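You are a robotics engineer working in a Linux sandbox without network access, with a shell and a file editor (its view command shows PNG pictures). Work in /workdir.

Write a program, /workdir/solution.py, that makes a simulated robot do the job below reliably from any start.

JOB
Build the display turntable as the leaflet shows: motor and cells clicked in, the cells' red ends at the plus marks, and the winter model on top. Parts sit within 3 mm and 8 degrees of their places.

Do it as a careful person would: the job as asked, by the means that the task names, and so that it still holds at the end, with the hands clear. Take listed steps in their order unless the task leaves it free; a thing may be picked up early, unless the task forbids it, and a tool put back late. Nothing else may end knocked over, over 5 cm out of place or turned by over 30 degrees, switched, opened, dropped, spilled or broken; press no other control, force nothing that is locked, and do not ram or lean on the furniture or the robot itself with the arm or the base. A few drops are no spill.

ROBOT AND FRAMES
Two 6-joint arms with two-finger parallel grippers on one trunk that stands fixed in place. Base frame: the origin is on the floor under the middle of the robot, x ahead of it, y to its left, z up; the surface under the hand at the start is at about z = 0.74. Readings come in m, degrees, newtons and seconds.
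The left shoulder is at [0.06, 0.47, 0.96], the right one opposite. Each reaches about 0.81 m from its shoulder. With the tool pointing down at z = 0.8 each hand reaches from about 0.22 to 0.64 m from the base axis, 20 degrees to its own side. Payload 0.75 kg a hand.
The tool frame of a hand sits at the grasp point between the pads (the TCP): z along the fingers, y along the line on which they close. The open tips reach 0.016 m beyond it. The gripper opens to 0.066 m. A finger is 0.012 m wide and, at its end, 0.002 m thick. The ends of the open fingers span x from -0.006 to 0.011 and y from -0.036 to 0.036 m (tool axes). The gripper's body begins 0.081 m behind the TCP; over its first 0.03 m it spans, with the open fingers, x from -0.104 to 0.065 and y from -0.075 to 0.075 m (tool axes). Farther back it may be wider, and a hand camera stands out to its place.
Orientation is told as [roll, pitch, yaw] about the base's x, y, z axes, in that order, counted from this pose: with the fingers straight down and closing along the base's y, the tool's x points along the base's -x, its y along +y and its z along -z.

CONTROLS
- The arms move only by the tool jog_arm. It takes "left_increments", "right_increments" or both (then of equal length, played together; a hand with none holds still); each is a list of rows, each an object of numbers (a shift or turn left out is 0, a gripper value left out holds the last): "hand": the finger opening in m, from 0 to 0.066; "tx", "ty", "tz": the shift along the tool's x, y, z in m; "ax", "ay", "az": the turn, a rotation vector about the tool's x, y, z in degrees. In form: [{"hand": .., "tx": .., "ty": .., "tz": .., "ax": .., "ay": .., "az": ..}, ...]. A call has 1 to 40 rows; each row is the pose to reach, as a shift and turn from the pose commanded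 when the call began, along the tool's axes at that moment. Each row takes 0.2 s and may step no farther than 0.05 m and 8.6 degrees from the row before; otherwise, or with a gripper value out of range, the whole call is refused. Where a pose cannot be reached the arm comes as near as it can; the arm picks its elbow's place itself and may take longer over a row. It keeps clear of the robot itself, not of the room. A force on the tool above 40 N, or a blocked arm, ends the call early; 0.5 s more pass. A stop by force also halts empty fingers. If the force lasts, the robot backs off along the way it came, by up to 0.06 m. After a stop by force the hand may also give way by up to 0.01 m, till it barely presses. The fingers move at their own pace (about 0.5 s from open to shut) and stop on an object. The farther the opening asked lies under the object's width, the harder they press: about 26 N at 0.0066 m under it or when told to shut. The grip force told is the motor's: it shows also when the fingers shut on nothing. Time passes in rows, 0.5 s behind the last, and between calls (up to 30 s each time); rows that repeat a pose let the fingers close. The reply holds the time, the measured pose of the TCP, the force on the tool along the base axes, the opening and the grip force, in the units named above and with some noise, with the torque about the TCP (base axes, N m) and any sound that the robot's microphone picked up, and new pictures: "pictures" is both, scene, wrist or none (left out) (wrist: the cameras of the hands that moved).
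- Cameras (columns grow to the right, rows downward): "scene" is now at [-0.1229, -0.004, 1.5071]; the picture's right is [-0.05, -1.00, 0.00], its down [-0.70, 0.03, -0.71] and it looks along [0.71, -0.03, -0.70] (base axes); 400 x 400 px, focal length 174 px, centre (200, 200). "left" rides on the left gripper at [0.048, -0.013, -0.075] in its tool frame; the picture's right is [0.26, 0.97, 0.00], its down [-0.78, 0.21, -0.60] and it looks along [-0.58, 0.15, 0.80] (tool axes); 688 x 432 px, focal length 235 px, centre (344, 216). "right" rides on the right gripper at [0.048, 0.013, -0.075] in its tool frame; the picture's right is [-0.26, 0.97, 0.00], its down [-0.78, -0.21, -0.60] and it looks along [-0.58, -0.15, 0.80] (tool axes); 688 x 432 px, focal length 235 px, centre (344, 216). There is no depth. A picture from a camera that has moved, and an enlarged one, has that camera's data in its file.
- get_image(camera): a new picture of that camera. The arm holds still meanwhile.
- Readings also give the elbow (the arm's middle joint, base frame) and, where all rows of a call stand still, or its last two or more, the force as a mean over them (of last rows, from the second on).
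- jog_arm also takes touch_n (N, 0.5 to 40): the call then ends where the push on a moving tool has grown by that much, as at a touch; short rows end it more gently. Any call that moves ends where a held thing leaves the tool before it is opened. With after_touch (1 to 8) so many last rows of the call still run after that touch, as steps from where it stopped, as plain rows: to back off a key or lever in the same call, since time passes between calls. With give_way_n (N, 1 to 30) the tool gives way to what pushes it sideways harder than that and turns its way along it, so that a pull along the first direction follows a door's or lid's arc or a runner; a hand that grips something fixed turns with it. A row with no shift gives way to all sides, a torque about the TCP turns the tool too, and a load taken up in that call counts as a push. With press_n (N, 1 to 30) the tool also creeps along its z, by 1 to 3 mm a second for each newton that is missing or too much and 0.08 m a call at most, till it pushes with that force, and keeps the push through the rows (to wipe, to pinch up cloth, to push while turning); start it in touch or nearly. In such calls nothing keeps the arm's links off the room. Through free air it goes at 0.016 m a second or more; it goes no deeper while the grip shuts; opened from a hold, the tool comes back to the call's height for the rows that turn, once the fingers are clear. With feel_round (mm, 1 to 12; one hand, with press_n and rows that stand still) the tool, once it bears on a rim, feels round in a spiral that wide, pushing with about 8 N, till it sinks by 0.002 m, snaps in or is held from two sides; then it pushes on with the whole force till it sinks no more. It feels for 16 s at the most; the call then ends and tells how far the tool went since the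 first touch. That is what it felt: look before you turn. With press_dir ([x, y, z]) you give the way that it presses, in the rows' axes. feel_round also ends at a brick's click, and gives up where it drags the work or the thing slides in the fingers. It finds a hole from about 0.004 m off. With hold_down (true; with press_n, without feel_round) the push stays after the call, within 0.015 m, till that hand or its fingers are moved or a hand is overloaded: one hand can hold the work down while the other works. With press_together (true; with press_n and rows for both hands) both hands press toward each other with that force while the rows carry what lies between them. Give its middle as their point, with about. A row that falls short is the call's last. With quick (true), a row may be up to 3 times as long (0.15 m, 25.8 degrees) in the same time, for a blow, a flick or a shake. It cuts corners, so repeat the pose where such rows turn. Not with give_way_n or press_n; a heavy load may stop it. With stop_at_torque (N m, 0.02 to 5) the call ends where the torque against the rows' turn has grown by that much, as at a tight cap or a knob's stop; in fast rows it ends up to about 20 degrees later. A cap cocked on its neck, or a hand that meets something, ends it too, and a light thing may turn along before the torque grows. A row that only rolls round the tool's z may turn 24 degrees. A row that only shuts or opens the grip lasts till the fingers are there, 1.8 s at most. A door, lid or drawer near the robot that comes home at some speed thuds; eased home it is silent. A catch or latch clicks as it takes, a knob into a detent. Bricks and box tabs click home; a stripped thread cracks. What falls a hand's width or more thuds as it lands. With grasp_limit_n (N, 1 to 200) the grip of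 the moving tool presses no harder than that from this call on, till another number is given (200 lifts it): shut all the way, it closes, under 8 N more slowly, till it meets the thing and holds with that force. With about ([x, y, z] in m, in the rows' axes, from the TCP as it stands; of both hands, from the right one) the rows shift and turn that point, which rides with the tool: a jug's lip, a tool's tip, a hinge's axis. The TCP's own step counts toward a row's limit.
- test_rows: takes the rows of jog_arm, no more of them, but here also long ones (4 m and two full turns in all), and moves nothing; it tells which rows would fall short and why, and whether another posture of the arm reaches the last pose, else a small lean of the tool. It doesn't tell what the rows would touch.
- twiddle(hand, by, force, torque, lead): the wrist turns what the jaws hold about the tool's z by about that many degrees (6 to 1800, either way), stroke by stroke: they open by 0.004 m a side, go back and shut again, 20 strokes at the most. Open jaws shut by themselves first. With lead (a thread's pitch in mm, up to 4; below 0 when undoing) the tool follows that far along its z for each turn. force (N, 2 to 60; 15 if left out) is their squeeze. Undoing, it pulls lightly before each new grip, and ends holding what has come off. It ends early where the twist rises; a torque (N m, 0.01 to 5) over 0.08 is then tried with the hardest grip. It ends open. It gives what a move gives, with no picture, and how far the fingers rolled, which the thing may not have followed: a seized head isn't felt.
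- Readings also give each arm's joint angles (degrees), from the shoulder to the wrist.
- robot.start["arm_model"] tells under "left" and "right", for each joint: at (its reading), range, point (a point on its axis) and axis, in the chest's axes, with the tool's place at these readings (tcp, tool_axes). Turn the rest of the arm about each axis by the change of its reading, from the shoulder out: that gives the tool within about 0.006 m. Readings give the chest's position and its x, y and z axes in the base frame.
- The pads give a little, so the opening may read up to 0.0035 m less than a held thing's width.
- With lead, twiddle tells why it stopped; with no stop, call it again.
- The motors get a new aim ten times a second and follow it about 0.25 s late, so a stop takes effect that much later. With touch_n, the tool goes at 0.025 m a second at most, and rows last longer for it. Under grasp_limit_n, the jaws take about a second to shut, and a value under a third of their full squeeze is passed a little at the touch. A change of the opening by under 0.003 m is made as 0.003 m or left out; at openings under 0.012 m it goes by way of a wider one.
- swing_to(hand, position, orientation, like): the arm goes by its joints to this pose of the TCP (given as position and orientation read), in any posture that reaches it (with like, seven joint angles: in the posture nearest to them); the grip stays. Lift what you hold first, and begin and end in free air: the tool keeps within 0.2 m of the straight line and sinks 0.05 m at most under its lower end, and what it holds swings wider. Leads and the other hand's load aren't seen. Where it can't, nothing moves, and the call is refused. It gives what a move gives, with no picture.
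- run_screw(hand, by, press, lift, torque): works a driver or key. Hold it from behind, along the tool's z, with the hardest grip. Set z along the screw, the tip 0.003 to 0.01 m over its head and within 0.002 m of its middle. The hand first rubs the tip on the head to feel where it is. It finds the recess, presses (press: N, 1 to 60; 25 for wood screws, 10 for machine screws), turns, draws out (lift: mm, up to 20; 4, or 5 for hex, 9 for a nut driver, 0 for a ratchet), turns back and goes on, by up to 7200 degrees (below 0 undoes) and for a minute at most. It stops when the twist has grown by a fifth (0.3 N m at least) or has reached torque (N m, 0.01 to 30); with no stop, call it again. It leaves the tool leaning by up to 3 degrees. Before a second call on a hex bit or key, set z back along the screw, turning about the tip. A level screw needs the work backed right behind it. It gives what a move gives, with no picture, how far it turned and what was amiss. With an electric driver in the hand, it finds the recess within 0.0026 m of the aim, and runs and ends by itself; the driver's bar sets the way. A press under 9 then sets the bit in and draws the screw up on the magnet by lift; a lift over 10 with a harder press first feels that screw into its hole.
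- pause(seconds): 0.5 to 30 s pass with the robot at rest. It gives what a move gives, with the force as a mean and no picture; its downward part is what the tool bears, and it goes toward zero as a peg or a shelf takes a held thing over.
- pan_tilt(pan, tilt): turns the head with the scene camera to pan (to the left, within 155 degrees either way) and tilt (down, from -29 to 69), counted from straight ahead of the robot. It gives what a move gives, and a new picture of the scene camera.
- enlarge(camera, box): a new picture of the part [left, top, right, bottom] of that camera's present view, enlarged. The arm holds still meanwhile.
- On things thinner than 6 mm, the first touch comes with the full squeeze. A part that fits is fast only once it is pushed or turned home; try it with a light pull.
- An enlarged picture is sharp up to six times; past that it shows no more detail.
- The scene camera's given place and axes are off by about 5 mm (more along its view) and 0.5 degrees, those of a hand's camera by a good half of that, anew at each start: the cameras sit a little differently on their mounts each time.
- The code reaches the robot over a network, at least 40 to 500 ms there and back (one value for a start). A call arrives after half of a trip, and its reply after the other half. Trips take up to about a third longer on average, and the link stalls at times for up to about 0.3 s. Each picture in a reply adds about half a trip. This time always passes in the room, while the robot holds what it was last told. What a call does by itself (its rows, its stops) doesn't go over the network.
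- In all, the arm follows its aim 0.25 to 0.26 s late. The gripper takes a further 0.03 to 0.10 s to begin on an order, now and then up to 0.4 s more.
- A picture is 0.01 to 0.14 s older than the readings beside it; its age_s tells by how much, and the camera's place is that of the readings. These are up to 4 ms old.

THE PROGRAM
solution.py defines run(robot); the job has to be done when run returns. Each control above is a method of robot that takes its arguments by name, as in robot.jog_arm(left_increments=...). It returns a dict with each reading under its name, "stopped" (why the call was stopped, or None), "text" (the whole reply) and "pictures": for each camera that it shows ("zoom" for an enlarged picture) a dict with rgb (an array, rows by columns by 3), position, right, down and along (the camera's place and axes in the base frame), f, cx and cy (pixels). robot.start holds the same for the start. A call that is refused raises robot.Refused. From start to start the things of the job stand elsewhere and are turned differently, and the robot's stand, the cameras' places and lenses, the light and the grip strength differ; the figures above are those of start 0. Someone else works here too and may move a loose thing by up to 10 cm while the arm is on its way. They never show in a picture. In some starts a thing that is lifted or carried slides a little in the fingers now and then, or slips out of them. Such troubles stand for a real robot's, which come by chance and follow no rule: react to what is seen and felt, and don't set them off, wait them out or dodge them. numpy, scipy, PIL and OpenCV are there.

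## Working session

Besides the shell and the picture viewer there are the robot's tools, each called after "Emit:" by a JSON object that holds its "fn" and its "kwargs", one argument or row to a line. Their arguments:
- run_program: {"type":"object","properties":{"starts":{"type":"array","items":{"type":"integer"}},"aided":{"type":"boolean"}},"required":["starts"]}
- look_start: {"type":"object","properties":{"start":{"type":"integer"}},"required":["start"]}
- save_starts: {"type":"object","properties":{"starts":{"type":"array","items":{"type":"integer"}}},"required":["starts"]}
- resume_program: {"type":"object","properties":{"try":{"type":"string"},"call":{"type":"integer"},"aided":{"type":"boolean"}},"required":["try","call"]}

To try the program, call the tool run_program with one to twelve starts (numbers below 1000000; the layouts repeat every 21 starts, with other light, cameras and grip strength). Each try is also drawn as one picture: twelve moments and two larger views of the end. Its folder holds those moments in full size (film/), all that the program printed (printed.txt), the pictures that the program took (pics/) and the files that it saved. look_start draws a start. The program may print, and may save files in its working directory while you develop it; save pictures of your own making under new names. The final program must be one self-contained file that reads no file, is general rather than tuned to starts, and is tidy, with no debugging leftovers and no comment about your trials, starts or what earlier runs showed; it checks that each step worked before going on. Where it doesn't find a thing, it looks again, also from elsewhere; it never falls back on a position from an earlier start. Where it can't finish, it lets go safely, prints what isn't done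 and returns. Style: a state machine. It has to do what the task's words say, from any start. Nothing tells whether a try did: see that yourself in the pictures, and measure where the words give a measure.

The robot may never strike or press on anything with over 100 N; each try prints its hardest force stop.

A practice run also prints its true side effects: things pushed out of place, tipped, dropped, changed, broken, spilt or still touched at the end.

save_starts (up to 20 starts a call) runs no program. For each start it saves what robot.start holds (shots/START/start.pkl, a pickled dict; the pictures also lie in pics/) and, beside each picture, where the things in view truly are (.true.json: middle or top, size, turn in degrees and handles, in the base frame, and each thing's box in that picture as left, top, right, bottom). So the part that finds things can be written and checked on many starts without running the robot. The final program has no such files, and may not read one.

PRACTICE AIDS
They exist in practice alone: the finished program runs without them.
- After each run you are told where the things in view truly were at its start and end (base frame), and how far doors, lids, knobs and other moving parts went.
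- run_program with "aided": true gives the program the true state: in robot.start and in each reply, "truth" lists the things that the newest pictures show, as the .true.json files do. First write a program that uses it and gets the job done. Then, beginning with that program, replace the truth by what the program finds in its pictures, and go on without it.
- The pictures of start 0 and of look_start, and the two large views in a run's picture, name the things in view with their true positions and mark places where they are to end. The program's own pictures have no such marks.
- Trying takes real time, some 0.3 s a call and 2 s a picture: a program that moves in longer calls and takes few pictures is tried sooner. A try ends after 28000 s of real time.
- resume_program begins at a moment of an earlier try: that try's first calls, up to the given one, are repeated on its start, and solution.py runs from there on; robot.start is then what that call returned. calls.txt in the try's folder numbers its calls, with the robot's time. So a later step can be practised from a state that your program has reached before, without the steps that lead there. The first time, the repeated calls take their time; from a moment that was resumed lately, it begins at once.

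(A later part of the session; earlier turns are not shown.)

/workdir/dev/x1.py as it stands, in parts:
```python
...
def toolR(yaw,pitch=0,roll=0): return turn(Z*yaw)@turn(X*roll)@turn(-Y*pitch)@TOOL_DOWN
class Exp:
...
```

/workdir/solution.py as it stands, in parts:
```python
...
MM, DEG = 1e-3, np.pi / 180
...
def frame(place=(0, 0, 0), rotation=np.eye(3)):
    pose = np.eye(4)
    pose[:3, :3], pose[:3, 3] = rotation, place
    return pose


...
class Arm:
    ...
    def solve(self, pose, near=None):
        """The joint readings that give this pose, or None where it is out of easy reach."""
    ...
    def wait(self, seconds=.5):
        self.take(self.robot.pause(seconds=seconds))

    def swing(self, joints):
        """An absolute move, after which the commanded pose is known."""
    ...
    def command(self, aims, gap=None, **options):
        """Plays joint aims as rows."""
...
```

View /tmp/m.png

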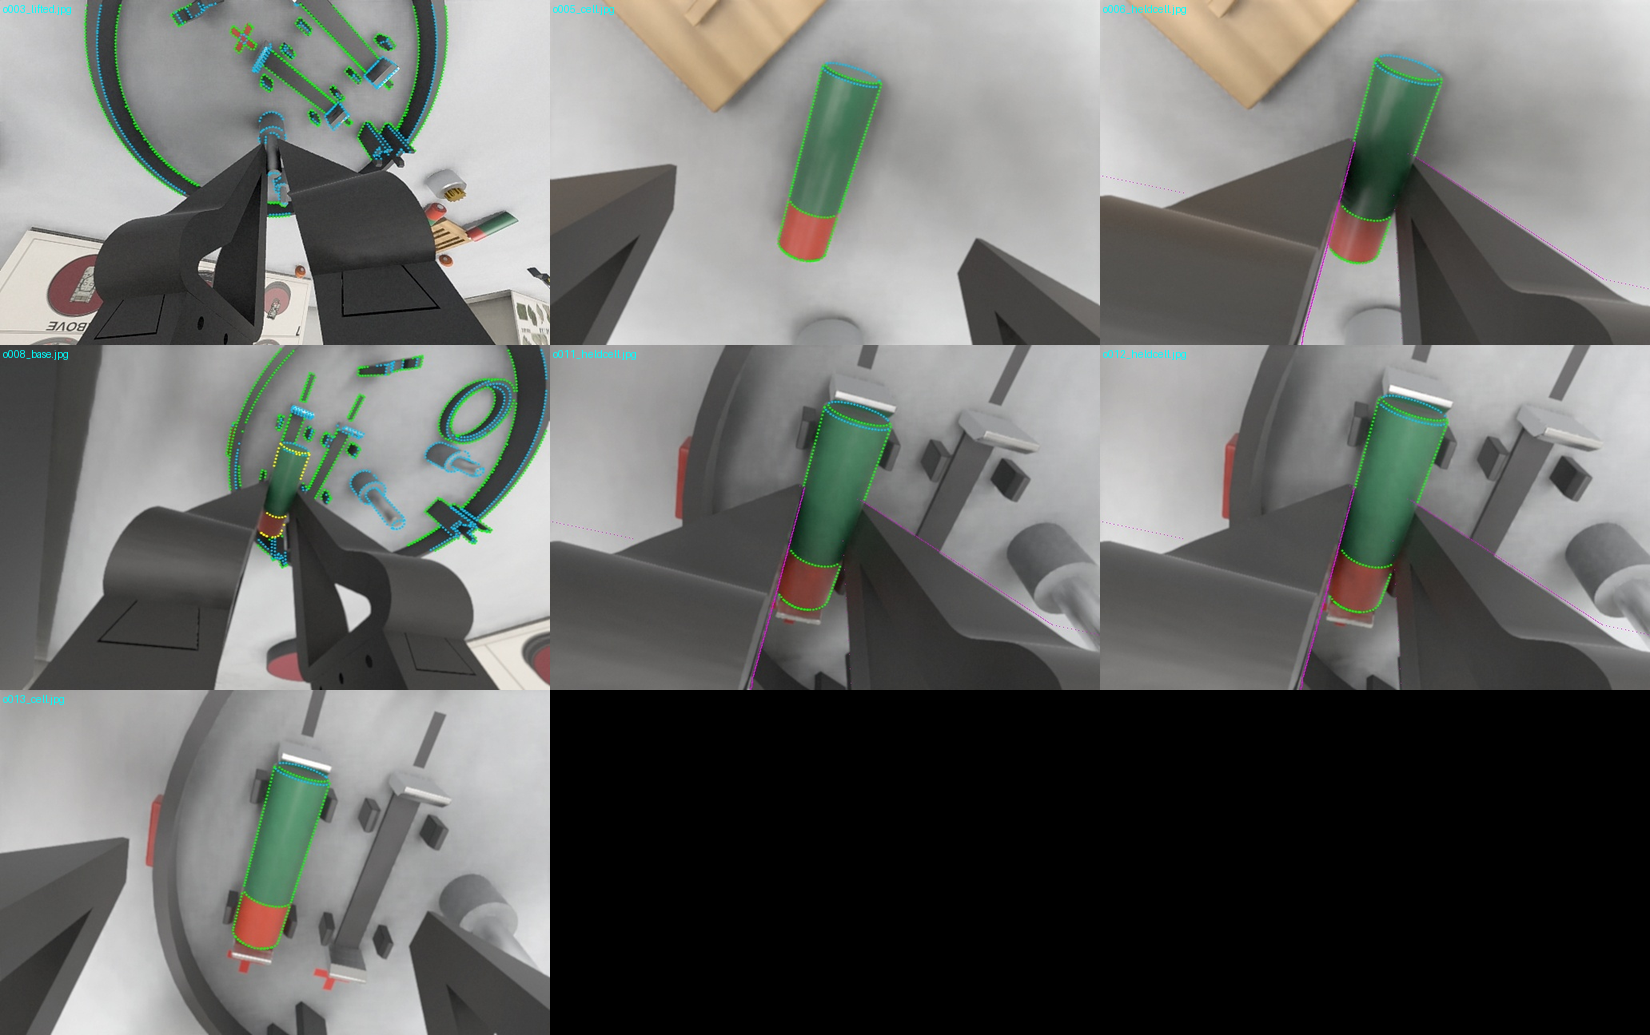

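```bash
cd /workdir; sed -n 125,140p runs/010_start4/calls.txt | cut -c1-220; cat >> dev/dbg.py <<'EOF'
class Logged:
    def __init__(s,robot): s.robot=robot; s.start=robot.start; s.Refused=robot.Refused; s.log=[]
    def __getattr__(s,name):
        def call(**k):
            r=getattr(s.robot,name)(**k); s.log.append((name,k,{a:b for a,b in r.items() if a!='pictures'})); return r
        return call
    def save(s): pickle.dump(s.log,open('log.pkl','wb'))
EOF
cat > dev/x2.py <<'EOF'
def run(robot):
    robot=Logged(robot); s=Exp(robot); a=s.L; rec=[]
    def note(tag): rec.append((tag,a.aim.copy(),a.joints.copy(),a.reply['time_s'],a.force.copy()))
    q0=a.solve(frame((.36,.06,.86),toolR(-.5))); a.swing(q0); note('swing')
    for t in (.5,.5,1,2,4): a.wait(t); note('wait')
    for j in (1,2,4):
        for sg,n in ((1,10),(-1,20),(1,12)):
            for i in range(n):
                a.command([a.aim+np.eye(6)[j]*sg*DEG*(.25 if j==1 else .16)]); note('ramp%d'%j)
            a.wait(1); note('wait')
    for i in range(6):
        for sg in (-1,1):
            a.command([a.aim+np.eye(6)[1]*sg*DEG*2.2]); note('jump'); a.wait(.5); note('wait')
    for i in range(3):
        for q in (a.solve(frame((.45,.4,.95),toolR(2.))),a.solve(frame((.3,.3,.85),toolR(-2.))),q0+np.radians([1,-3,2,1,2,1])): a.command([q]); note('far')
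        a.command(list(np.linspace(a.aim,q0,8))); note('back')
    print(a.reply['text']); print(a.reply.keys())
    pickle.dump(rec,open('rec.pkl','wb')); robot.save()
EOF
cat src/[a-d]_*.py dev/dbg.py dev/x1.py dev/x2.py > solution.py
```

```text
125 193.4 s jog_arm
126 194.7 s jog_arm
127 194.8 s enlarge
128 197.7 s jog_arm
129 200.3 s jog_arm
130 203.1 s jog_arm
131 205.7 s jog_arm
132 207.8 s jog_arm
133 208.0 s enlarge
134 209.2 s jog_arm
135 210.9 s jog_arm
136 211.8 s swing_to
137 213.2 s jog_arm
138 213.3 s get_image
139 213.8 s enlarge
```

Emit:
{"fn": "run_program", "kwargs": {
  "starts": [4],
  "aided": true
}}

```text
start 4: the program crashed; ended at 174 s after 170 calls; force stops 0; side effects: none; picture: runs/011_start4/film.png
truly, at the start (base frame, m): turntable base middle [0.468, -0.015, 0.768], turned -93.0 degrees; small gear middle [0.308, 0.149, 0.746], turned 175.0 degrees; large gear middle [0.569, 0.156, 0.746], turned -113.0 degrees; orange roller middle [0.527, 0.371, 0.749], turned -109.0 degrees; orange roller middle [0.554, 0.302, 0.749], turned -84.0 degrees; orange roller middle [0.681, 0.179, 0.749], turned -161.0 degrees; turntable platter middle [0.577, -0.265, 0.758], turned 166.0 degrees; mounted winter model middle [0.371, -0.353, 0.766], turned 89.0 degrees; small motor middle [0.433, 0.155, 0.752], turned -20.0 degrees; green cell middle [0.442, 0.292, 0.75], turned -4.0 degrees; green cell middle [0.475, 0.207, 0.747], turned -146.0 degrees; cell rest middle [0.496, 0.285, 0.745], turned -90.0 degrees; roller rest middle [0.606, 0.285, 0.744], turned -90.0 degrees
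truly, at the end (base frame, m): turntable base middle [0.468, -0.015, 0.768], turned -93.0 degrees; small gear middle [0.308, 0.149, 0.746], turned 175.0 degrees; large gear middle [0.569, 0.156, 0.746], turned -113.0 degrees; orange roller middle [0.527, 0.371, 0.749], turned -109.0 degrees; orange roller middle [0.554, 0.302, 0.749], turned -84.0 degrees; orange roller middle [0.681, 0.179, 0.749], turned -161.0 degrees; turntable platter middle [0.577, -0.265, 0.758], turned 166.0 degrees; mounted winter model middle [0.371, -0.353, 0.766], turned 89.0 degrees; small motor middle [0.433, 0.155, 0.752], turned -20.0 degrees; green cell middle [0.442, 0.292, 0.75], turned -4.0 degrees; green cell middle [0.475, 0.207, 0.747], turned -146.0 degrees; cell rest middle [0.496, 0.285, 0.745], turned -90.0 degrees; roller rest middle [0.606, 0.285, 0.744], turned -90.0 degrees; model aerial middle [0.466, 0.63, 0.776], turned -90.0 degrees; model fuel can middle [0.291, 0.62, 0.751], turned -75.0 degrees; model fuel can middle [0.221, 0.62, 0.751], turned -105.0 degrees
Traceback (most recent call last):
  File "solution.py", line 848, in run
    for q in (a.solve(frame((.45,.4,.95),toolR(2.))),a.solve(frame((.3,.3,.85),toolR(-2.))),q0+np.radians([1,-3,2,1,2,1])): a.command([q]); note('far')
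                                                                                                                            ~~~~~~~~~^^^^^
  File "solution.py", line 598, in command
    self.take(self.robot.jog_arm(**{self.side + '_increments': rows}, **options))
              ~~~~~~~~~~~~~~~~~~^^^^^^^^^^^^^^^^^^^^^^^^^^^^^^^^^^^^^^^^^^^^^^^^
  File "solution.py", line 745, in call
    r=getattr(s.robot,name)(**k); s.log.append((name,k,{a:b for a,b in r.items() if a!='pictures'})); return r
Refused: row 1 steps farther than a row can; nothing moved
```

```bash
cd /workdir; ls; wc -l src/* dev/*; cat src/a_geometry.py src/b_shapes.py
```

```text
dev
pics
runs
shots
solution.py
src
start0
    96 src/a_geometry.py
   147 src/b_shapes.py
   238 src/c_vision.py
   239 src/d_arm.py
  3032 dev/an7.pkl
    50 dev/an7.py
    33 dev/an7b.py
    21 dev/ank.py
    37 dev/basemodel.py
    79 dev/bfit.pkl
    27 dev/dbg.py
    28 dev/e1.py
    28 dev/e2.py
    28 dev/e3.py
    22 dev/e4.py
    19 dev/e5.py
    20 dev/e6.py
    74 dev/fitbase.py
    37 dev/fitfinger.py
    47 dev/fitgen.py
    24 dev/fitparts.py
    39 dev/fitsmall.py
    31 dev/kin.py
    53 dev/lib0.py
    14 dev/mont.py
    49 dev/mounts.pkl
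    17 dev/ortho.py
    30 dev/t1.py
    32 dev/tank.py
   125 dev/vis0.py
    86 dev/x1.py
    16 dev/x1a.py
    18 dev/x2.py
  4836 total
"""Builds the display turntable in the leaflet's order: cells, motor, gears, rollers, platter, model.

The scene camera finds the things, the hand cameras fit their shapes, and a state machine
fetches, seats and checks one part after the other.  Lengths are metres and angles radians,
except in the shapes, which are drawn in millimetres.
"""
import itertools
from dataclasses import dataclass, field

import cv2
import numpy as np
from scipy import ndimage, optimize
from scipy.spatial import ConvexHull

MM, DEG = 1e-3, np.pi / 180
X, Y, Z = np.eye(3)
TOOL_DOWN = np.diag([-1., 1., -1.])


class Trouble(Exception):
    """A step did not work; the state machine decides what to do about it."""


# ---------------------------------------------------------------- geometry

def turn(vector):
    return cv2.Rodrigues(np.array(vector, float))[0]


def turn_vector(rotation):
    return cv2.Rodrigues(np.ascontiguousarray(rotation))[0].ravel()


def frame(place=(0, 0, 0), rotation=np.eye(3)):
    pose = np.eye(4)
    pose[:3, :3], pose[:3, 3] = rotation, place
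    return pose


def flat(x, y, z=0., yaw=0.):
    return frame((x, y, z), turn(Z * yaw))


def inverse(pose):
    return frame(-pose[:3, :3].T @ pose[:3, 3], pose[:3, :3].T)


def carry(pose, points):
    return np.asarray(points) @ pose[:3, :3].T + pose[:3, 3]


def nudged(pose, change):
    """The pose turned about its own origin by change[:3] and shifted by change[3:], in the outer axes."""
    return frame(pose[:3, 3] + change[3:6], turn(change[:3]) @ pose[:3, :3])


def shifted(pose, shift):
    return frame(pose[:3, 3] + shift, pose[:3, :3])


def difference(pose, origin):
    return np.r_[turn_vector(pose[:3, :3] @ origin[:3, :3].T), pose[:3, 3] - origin[:3, 3]]


def norm(vector):
    return np.linalg.norm(vector, axis=-1)


def unit(vector):
    return vector / np.maximum(norm(vector), 1e-12)[..., None]


def heading(vector):
    return np.arctan2(vector[1], vector[0])


def wrapped(angle):
    return (angle + np.pi) % (2 * np.pi) - np.pi


def between(a, b):
    """The shortest rotation vector that takes direction a to direction b."""
    cross = np.cross(a, b)
    return unit(cross) * np.arctan2(norm(cross), a @ b)


def apart(pose, other):
    """The level distance between two poses."""
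    return norm(pose[:2, 3] - other[:2, 3])


def spread(degrees, millimetres):
    """Standard deviations of a pose: three turns and three shifts."""
    return np.r_[np.broadcast_to(degrees, 3) * DEG, np.broadcast_to(millimetres, 3) * MM]


# ---------------------------------------------------------------- shapes

PAINTS = dict(table=(165, 165, 165), dark=(30, 30, 30), floor=(125, 125, 125), post=(85, 85, 85),
              steel=(120, 120, 120), bed=(55, 55, 55), finger=(25, 25, 25), red=(160, 45, 35),
              green=(40, 90, 55), orange=(170, 80, 30), yellow=(180, 140, 30), white=(190, 184, 170),
              brass=(120, 90, 20), felt=(125, 40, 48), bore=(85, 80, 70), hidden=(0, 0, 0))
PAINT = {name: index for index, name in enumerate(PAINTS)}
COLOURS = np.array(list(PAINTS.values()), float)
ALONG_X = frame(rotation=np.array([[0, 0, 1], [1, 0, 0], [0, 1, 0]]))


class Shape:
    """A closed surface of flat, painted faces."""

    def __init__(self):
        self.corners, self.faces, self.paints = [], [], []

    def add(self, corners, faces, paints, pose):
        self.faces += [np.array(face) + len(self.corners) for face in faces]
        self.paints += [PAINT[paint] for paint in np.broadcast_to(paints, len(faces))]
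        self.corners += list(carry(pose, np.array(corners) * MM))
        return self

    def lathe(self, profile, paints, pose=np.eye(4), sides=32):
        """Turns (radius, height) points about z: a solid if they begin on the axis, else a ring."""
        solid = profile[0][0] == 0
        paints = list(np.broadcast_to(paints, len(profile) - solid))
        rings = profile[1:-1] if solid else profile
        angles, grow = np.arange(sides) * 2 * np.pi / sides, 2 / (1 + np.cos(np.pi / sides))
        corners = [(r * grow * np.cos(a), r * grow * np.sin(a), z) for r, z in rings for a in angles]
        faces, painted = [], []
        for j in range(len(rings) - solid):
            low, high = j * sides, (j + 1) % len(rings) * sides
            faces += [(low + i, low + (i + 1) % sides, high + (i + 1) % sides, high + i) for i in range(sides)]
            painted += [paints[j + solid]] * sides
        if solid:
            faces += [range(sides - 1, -1, -1), range(len(corners) - sides, len(corners))]
            painted += [paints[0], paints[-1]]
        return self.add(corners, faces, painted, pose)

    def prism(self, outline, low, high, paint, pose=np.eye(4)):
        n = len(outline)
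        faces = [range(n - 1, -1, -1), range(n, 2 * n)] + [(i, (i + 1) % n, n + (i + 1) % n, n + i) for i in range(n)]
        return self.add([(x, y, z) for z in (low, high) for x, y in outline], faces, paint, pose)

    def hull(self, corners, paint, pose=np.eye(4)):
        corners = np.array(corners, float)
        hull = ConvexHull(corners)
        faces = [face if np.cross(*np.diff(corners[face], axis=0)) @ plane[:3] > 0 else face[::-1]
                 for face, plane in zip(hull.simplices, hull.equations)]
        return self.add(corners, faces, paint, pose)

    def done(self):
        self.corners, self.paints = np.array(self.corners), np.array(self.paints)
        loops = [(face, np.roll(face, -1)) for face in self.faces]
        self.normals = unit(np.array([np.cross(self.corners[a], self.corners[b]).sum(0) for a, b in loops]))
        self.anchors = self.corners[[face[0] for face in self.faces]]
        owner = {edge: index for index, loop in enumerate(loops) for edge in zip(*loop)}
        self.edges = np.array([(a, b, index, owner[b, a]) for (a, b), index in owner.items() if a < b])
        return self


def oblong(x, y):
    return [(-x, -y), (x, -y), (x, y), (-x, y)]


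def spot(x, y, z=0., degrees=0.):
    return flat(x * MM, y * MM, z * MM, degrees * DEG)


FLOOR = 6 * MM
POST, RING, BAYS, FORKS = (-33.23, 33.23), (-57.23, 33.23), (-30, -60), (90, 210, 330)


def base_shape():
    """Origin: on the floor plate under the spindle; +x toward the plus marks, -y toward the switch."""
    shape = Shape().lathe([(0, -6), (89, -6), (89, 0), (0, 0)], 'floor', sides=48)
    shape.lathe([(92, 0), (92, 13.9), (88, 13.9), (88, 0)], 'dark', sides=96)
    for place, radius, top in (((0, 0), 4, 50), (POST, 3, 33)):
        shape.lathe([(0, 0), (2 * radius, 0), (2 * radius, 18), (0, 18)], ['post', 'post', 'floor'], spot(*place))
        shape.lathe([(0, 18), (radius, 18), (radius, top - 2.3), (radius - 1.15, top), (0, top)], 'steel', spot(*place), 20)
    shape.lathe([(15.45, 0), (15.45, 6.9), (13.7, 6.9), (12.33, 5.5), (12.33, 0)], 'dark', spot(*RING))
    half = [(6.45, 0), (6.45, 30.85), (4.6, 30.85), (2.9, 28.4), (2.9, 24.35)]
    for degrees, (low, high) in itertools.product(FORKS, ((63.1, 66.35), (77.7, 81))):
        shape.prism(half + [(-y, z) for y, z in half[::-1]], low, high, 'dark', spot(0, 0, 0, degrees) @ ALONG_X)
    for y in BAYS:
        shape.prism(oblong(25.2, 4.05), 0, 1.2, 'bed', spot(0, y))
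        for degrees, x in itertools.product((0, 180), (-18, 18)):
            clip = [(7.65, 0), (10.55, 0), (10.55, 10.7), (9.1, 10.7), (7.65, 8.7)]
            shape.prism(clip, x - 2.9, x + 2.9, 'dark', spot(0, y, 0, degrees) @ ALONG_X)
        for degrees in (90, 270):
            contact = [(25.75, 0), (26.65, 0), (26.65, 11), (28.7, 13.8), (27.8, 14.3), (25.75, 11)]
            shape.prism(contact, -5.8, 5.8, 'steel', spot(0, y, 0, degrees) @ ALONG_X)
        shape.prism(oblong(6.5, 1.58), 0, .15, 'red', spot(38, y)).prism(oblong(1.58, 6.5), 0, .15, 'red', spot(38, y))
        shape.prism(oblong(6.5, 1.58), 0, .15, 'bed', spot(-38, y))
    return shape.prism(oblong(8.8, 2), 2.2, 9.5, 'red', spot(0, -92.4)).done()


def cell_shape():
    """Along x, the red end at +x."""
    profile = [(0, -25), (6.4, -25), (7, -24.4), (7, 9), (7, 23), (6.4, 23.6), (2.6, 23.6), (2.6, 25), (0, 25)]
    return Shape().lathe(profile, ['steel', 'green', 'green', 'red', 'red', 'red', 'steel', 'steel'], ALONG_X, 24).done()


def roller_shape():
    half = [(0, 9.5), (2.5, 9.5), (2.5, 5), (7.6, 5), (9, 3.6)]
    paints = ['steel'] * 2 + ['orange'] * 5 + ['steel'] * 2
    return Shape().lathe([(r, -x) for r, x in half] + half[::-1], paints, ALONG_X, 24).done()


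def motor_shape():
    shape = Shape().lathe([(0, 0), (10.9, 0), (12, 1.1), (12, 15.9), (10.9, 17), (0, 17)], 'steel')
    return shape.lathe([(0, 18), (6, 18), (6, 24), (0, 24)], 'brass', sides=24).done()


def gear_shape(radius, hub, bore, paint):
    """The disc's radius is taken halfway up the teeth."""
    profile = [(radius, 0), (radius, 5.3), (hub, 5.3), (hub, 13), (bore, 13), (bore, 0)]
    return Shape().lathe(profile, [paint] * 4 + ['bore', paint], sides=40).done()


def platter_shape():
    shape = Shape().lathe([(0, 0), (91, 0), (91, 21), (87, 21), (0, 21)], ['dark'] * 3 + ['felt'], sides=96)
    return shape.lathe([(0, 21), (18, 21), (18, 35), (16, 37), (0, 37)], 'dark').done()


def fingertips_shape(gap):
    """In the grip frame: the origin lies between the ends of the fingers, which point along z."""
    finger = [(x, y, 0) for x in (-5, 5) for y in (-.13, 1.5)]
    finger += [(-20.8, 4.35, -45), (14.1, 4.35, -45), (14.1, 21.7, -45), (-20.8, 14.2, -45)]
    shape = Shape()
    for side in (1, -1):
        shape.hull(np.array(finger) * (1, side, 1), 'finger', frame(Y * side * gap / 2))
    shape.done().paints[shape.normals[:, 2] < -.9] = PAINT['hidden']
    return shape


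def hand_shape(gap):
    """All that the hand hides from its own camera, in the grip frame."""
    finger = [(x, y, 0) for x in (-5, 5) for y in (-.13, 1.5)] + [(-33, 7.5, -78), (16, 5, -52), (16, 25.5, -52), (-33, 30, -78)]
    root = [(x, y, z) for x, z in ((14, -49), (25, -60), (25, -75), (-33, -78)) for y in (7, 38)]
    shape = Shape().prism(oblong(28, 62), -88, -76, 'hidden', spot(-10, 0))
    for side, piece in itertools.product((1, -1), (finger, root)):
        shape.hull(np.array(piece) * (1, side, 1), 'hidden', frame(Y * side * gap / 2))
    return shape.done()
```

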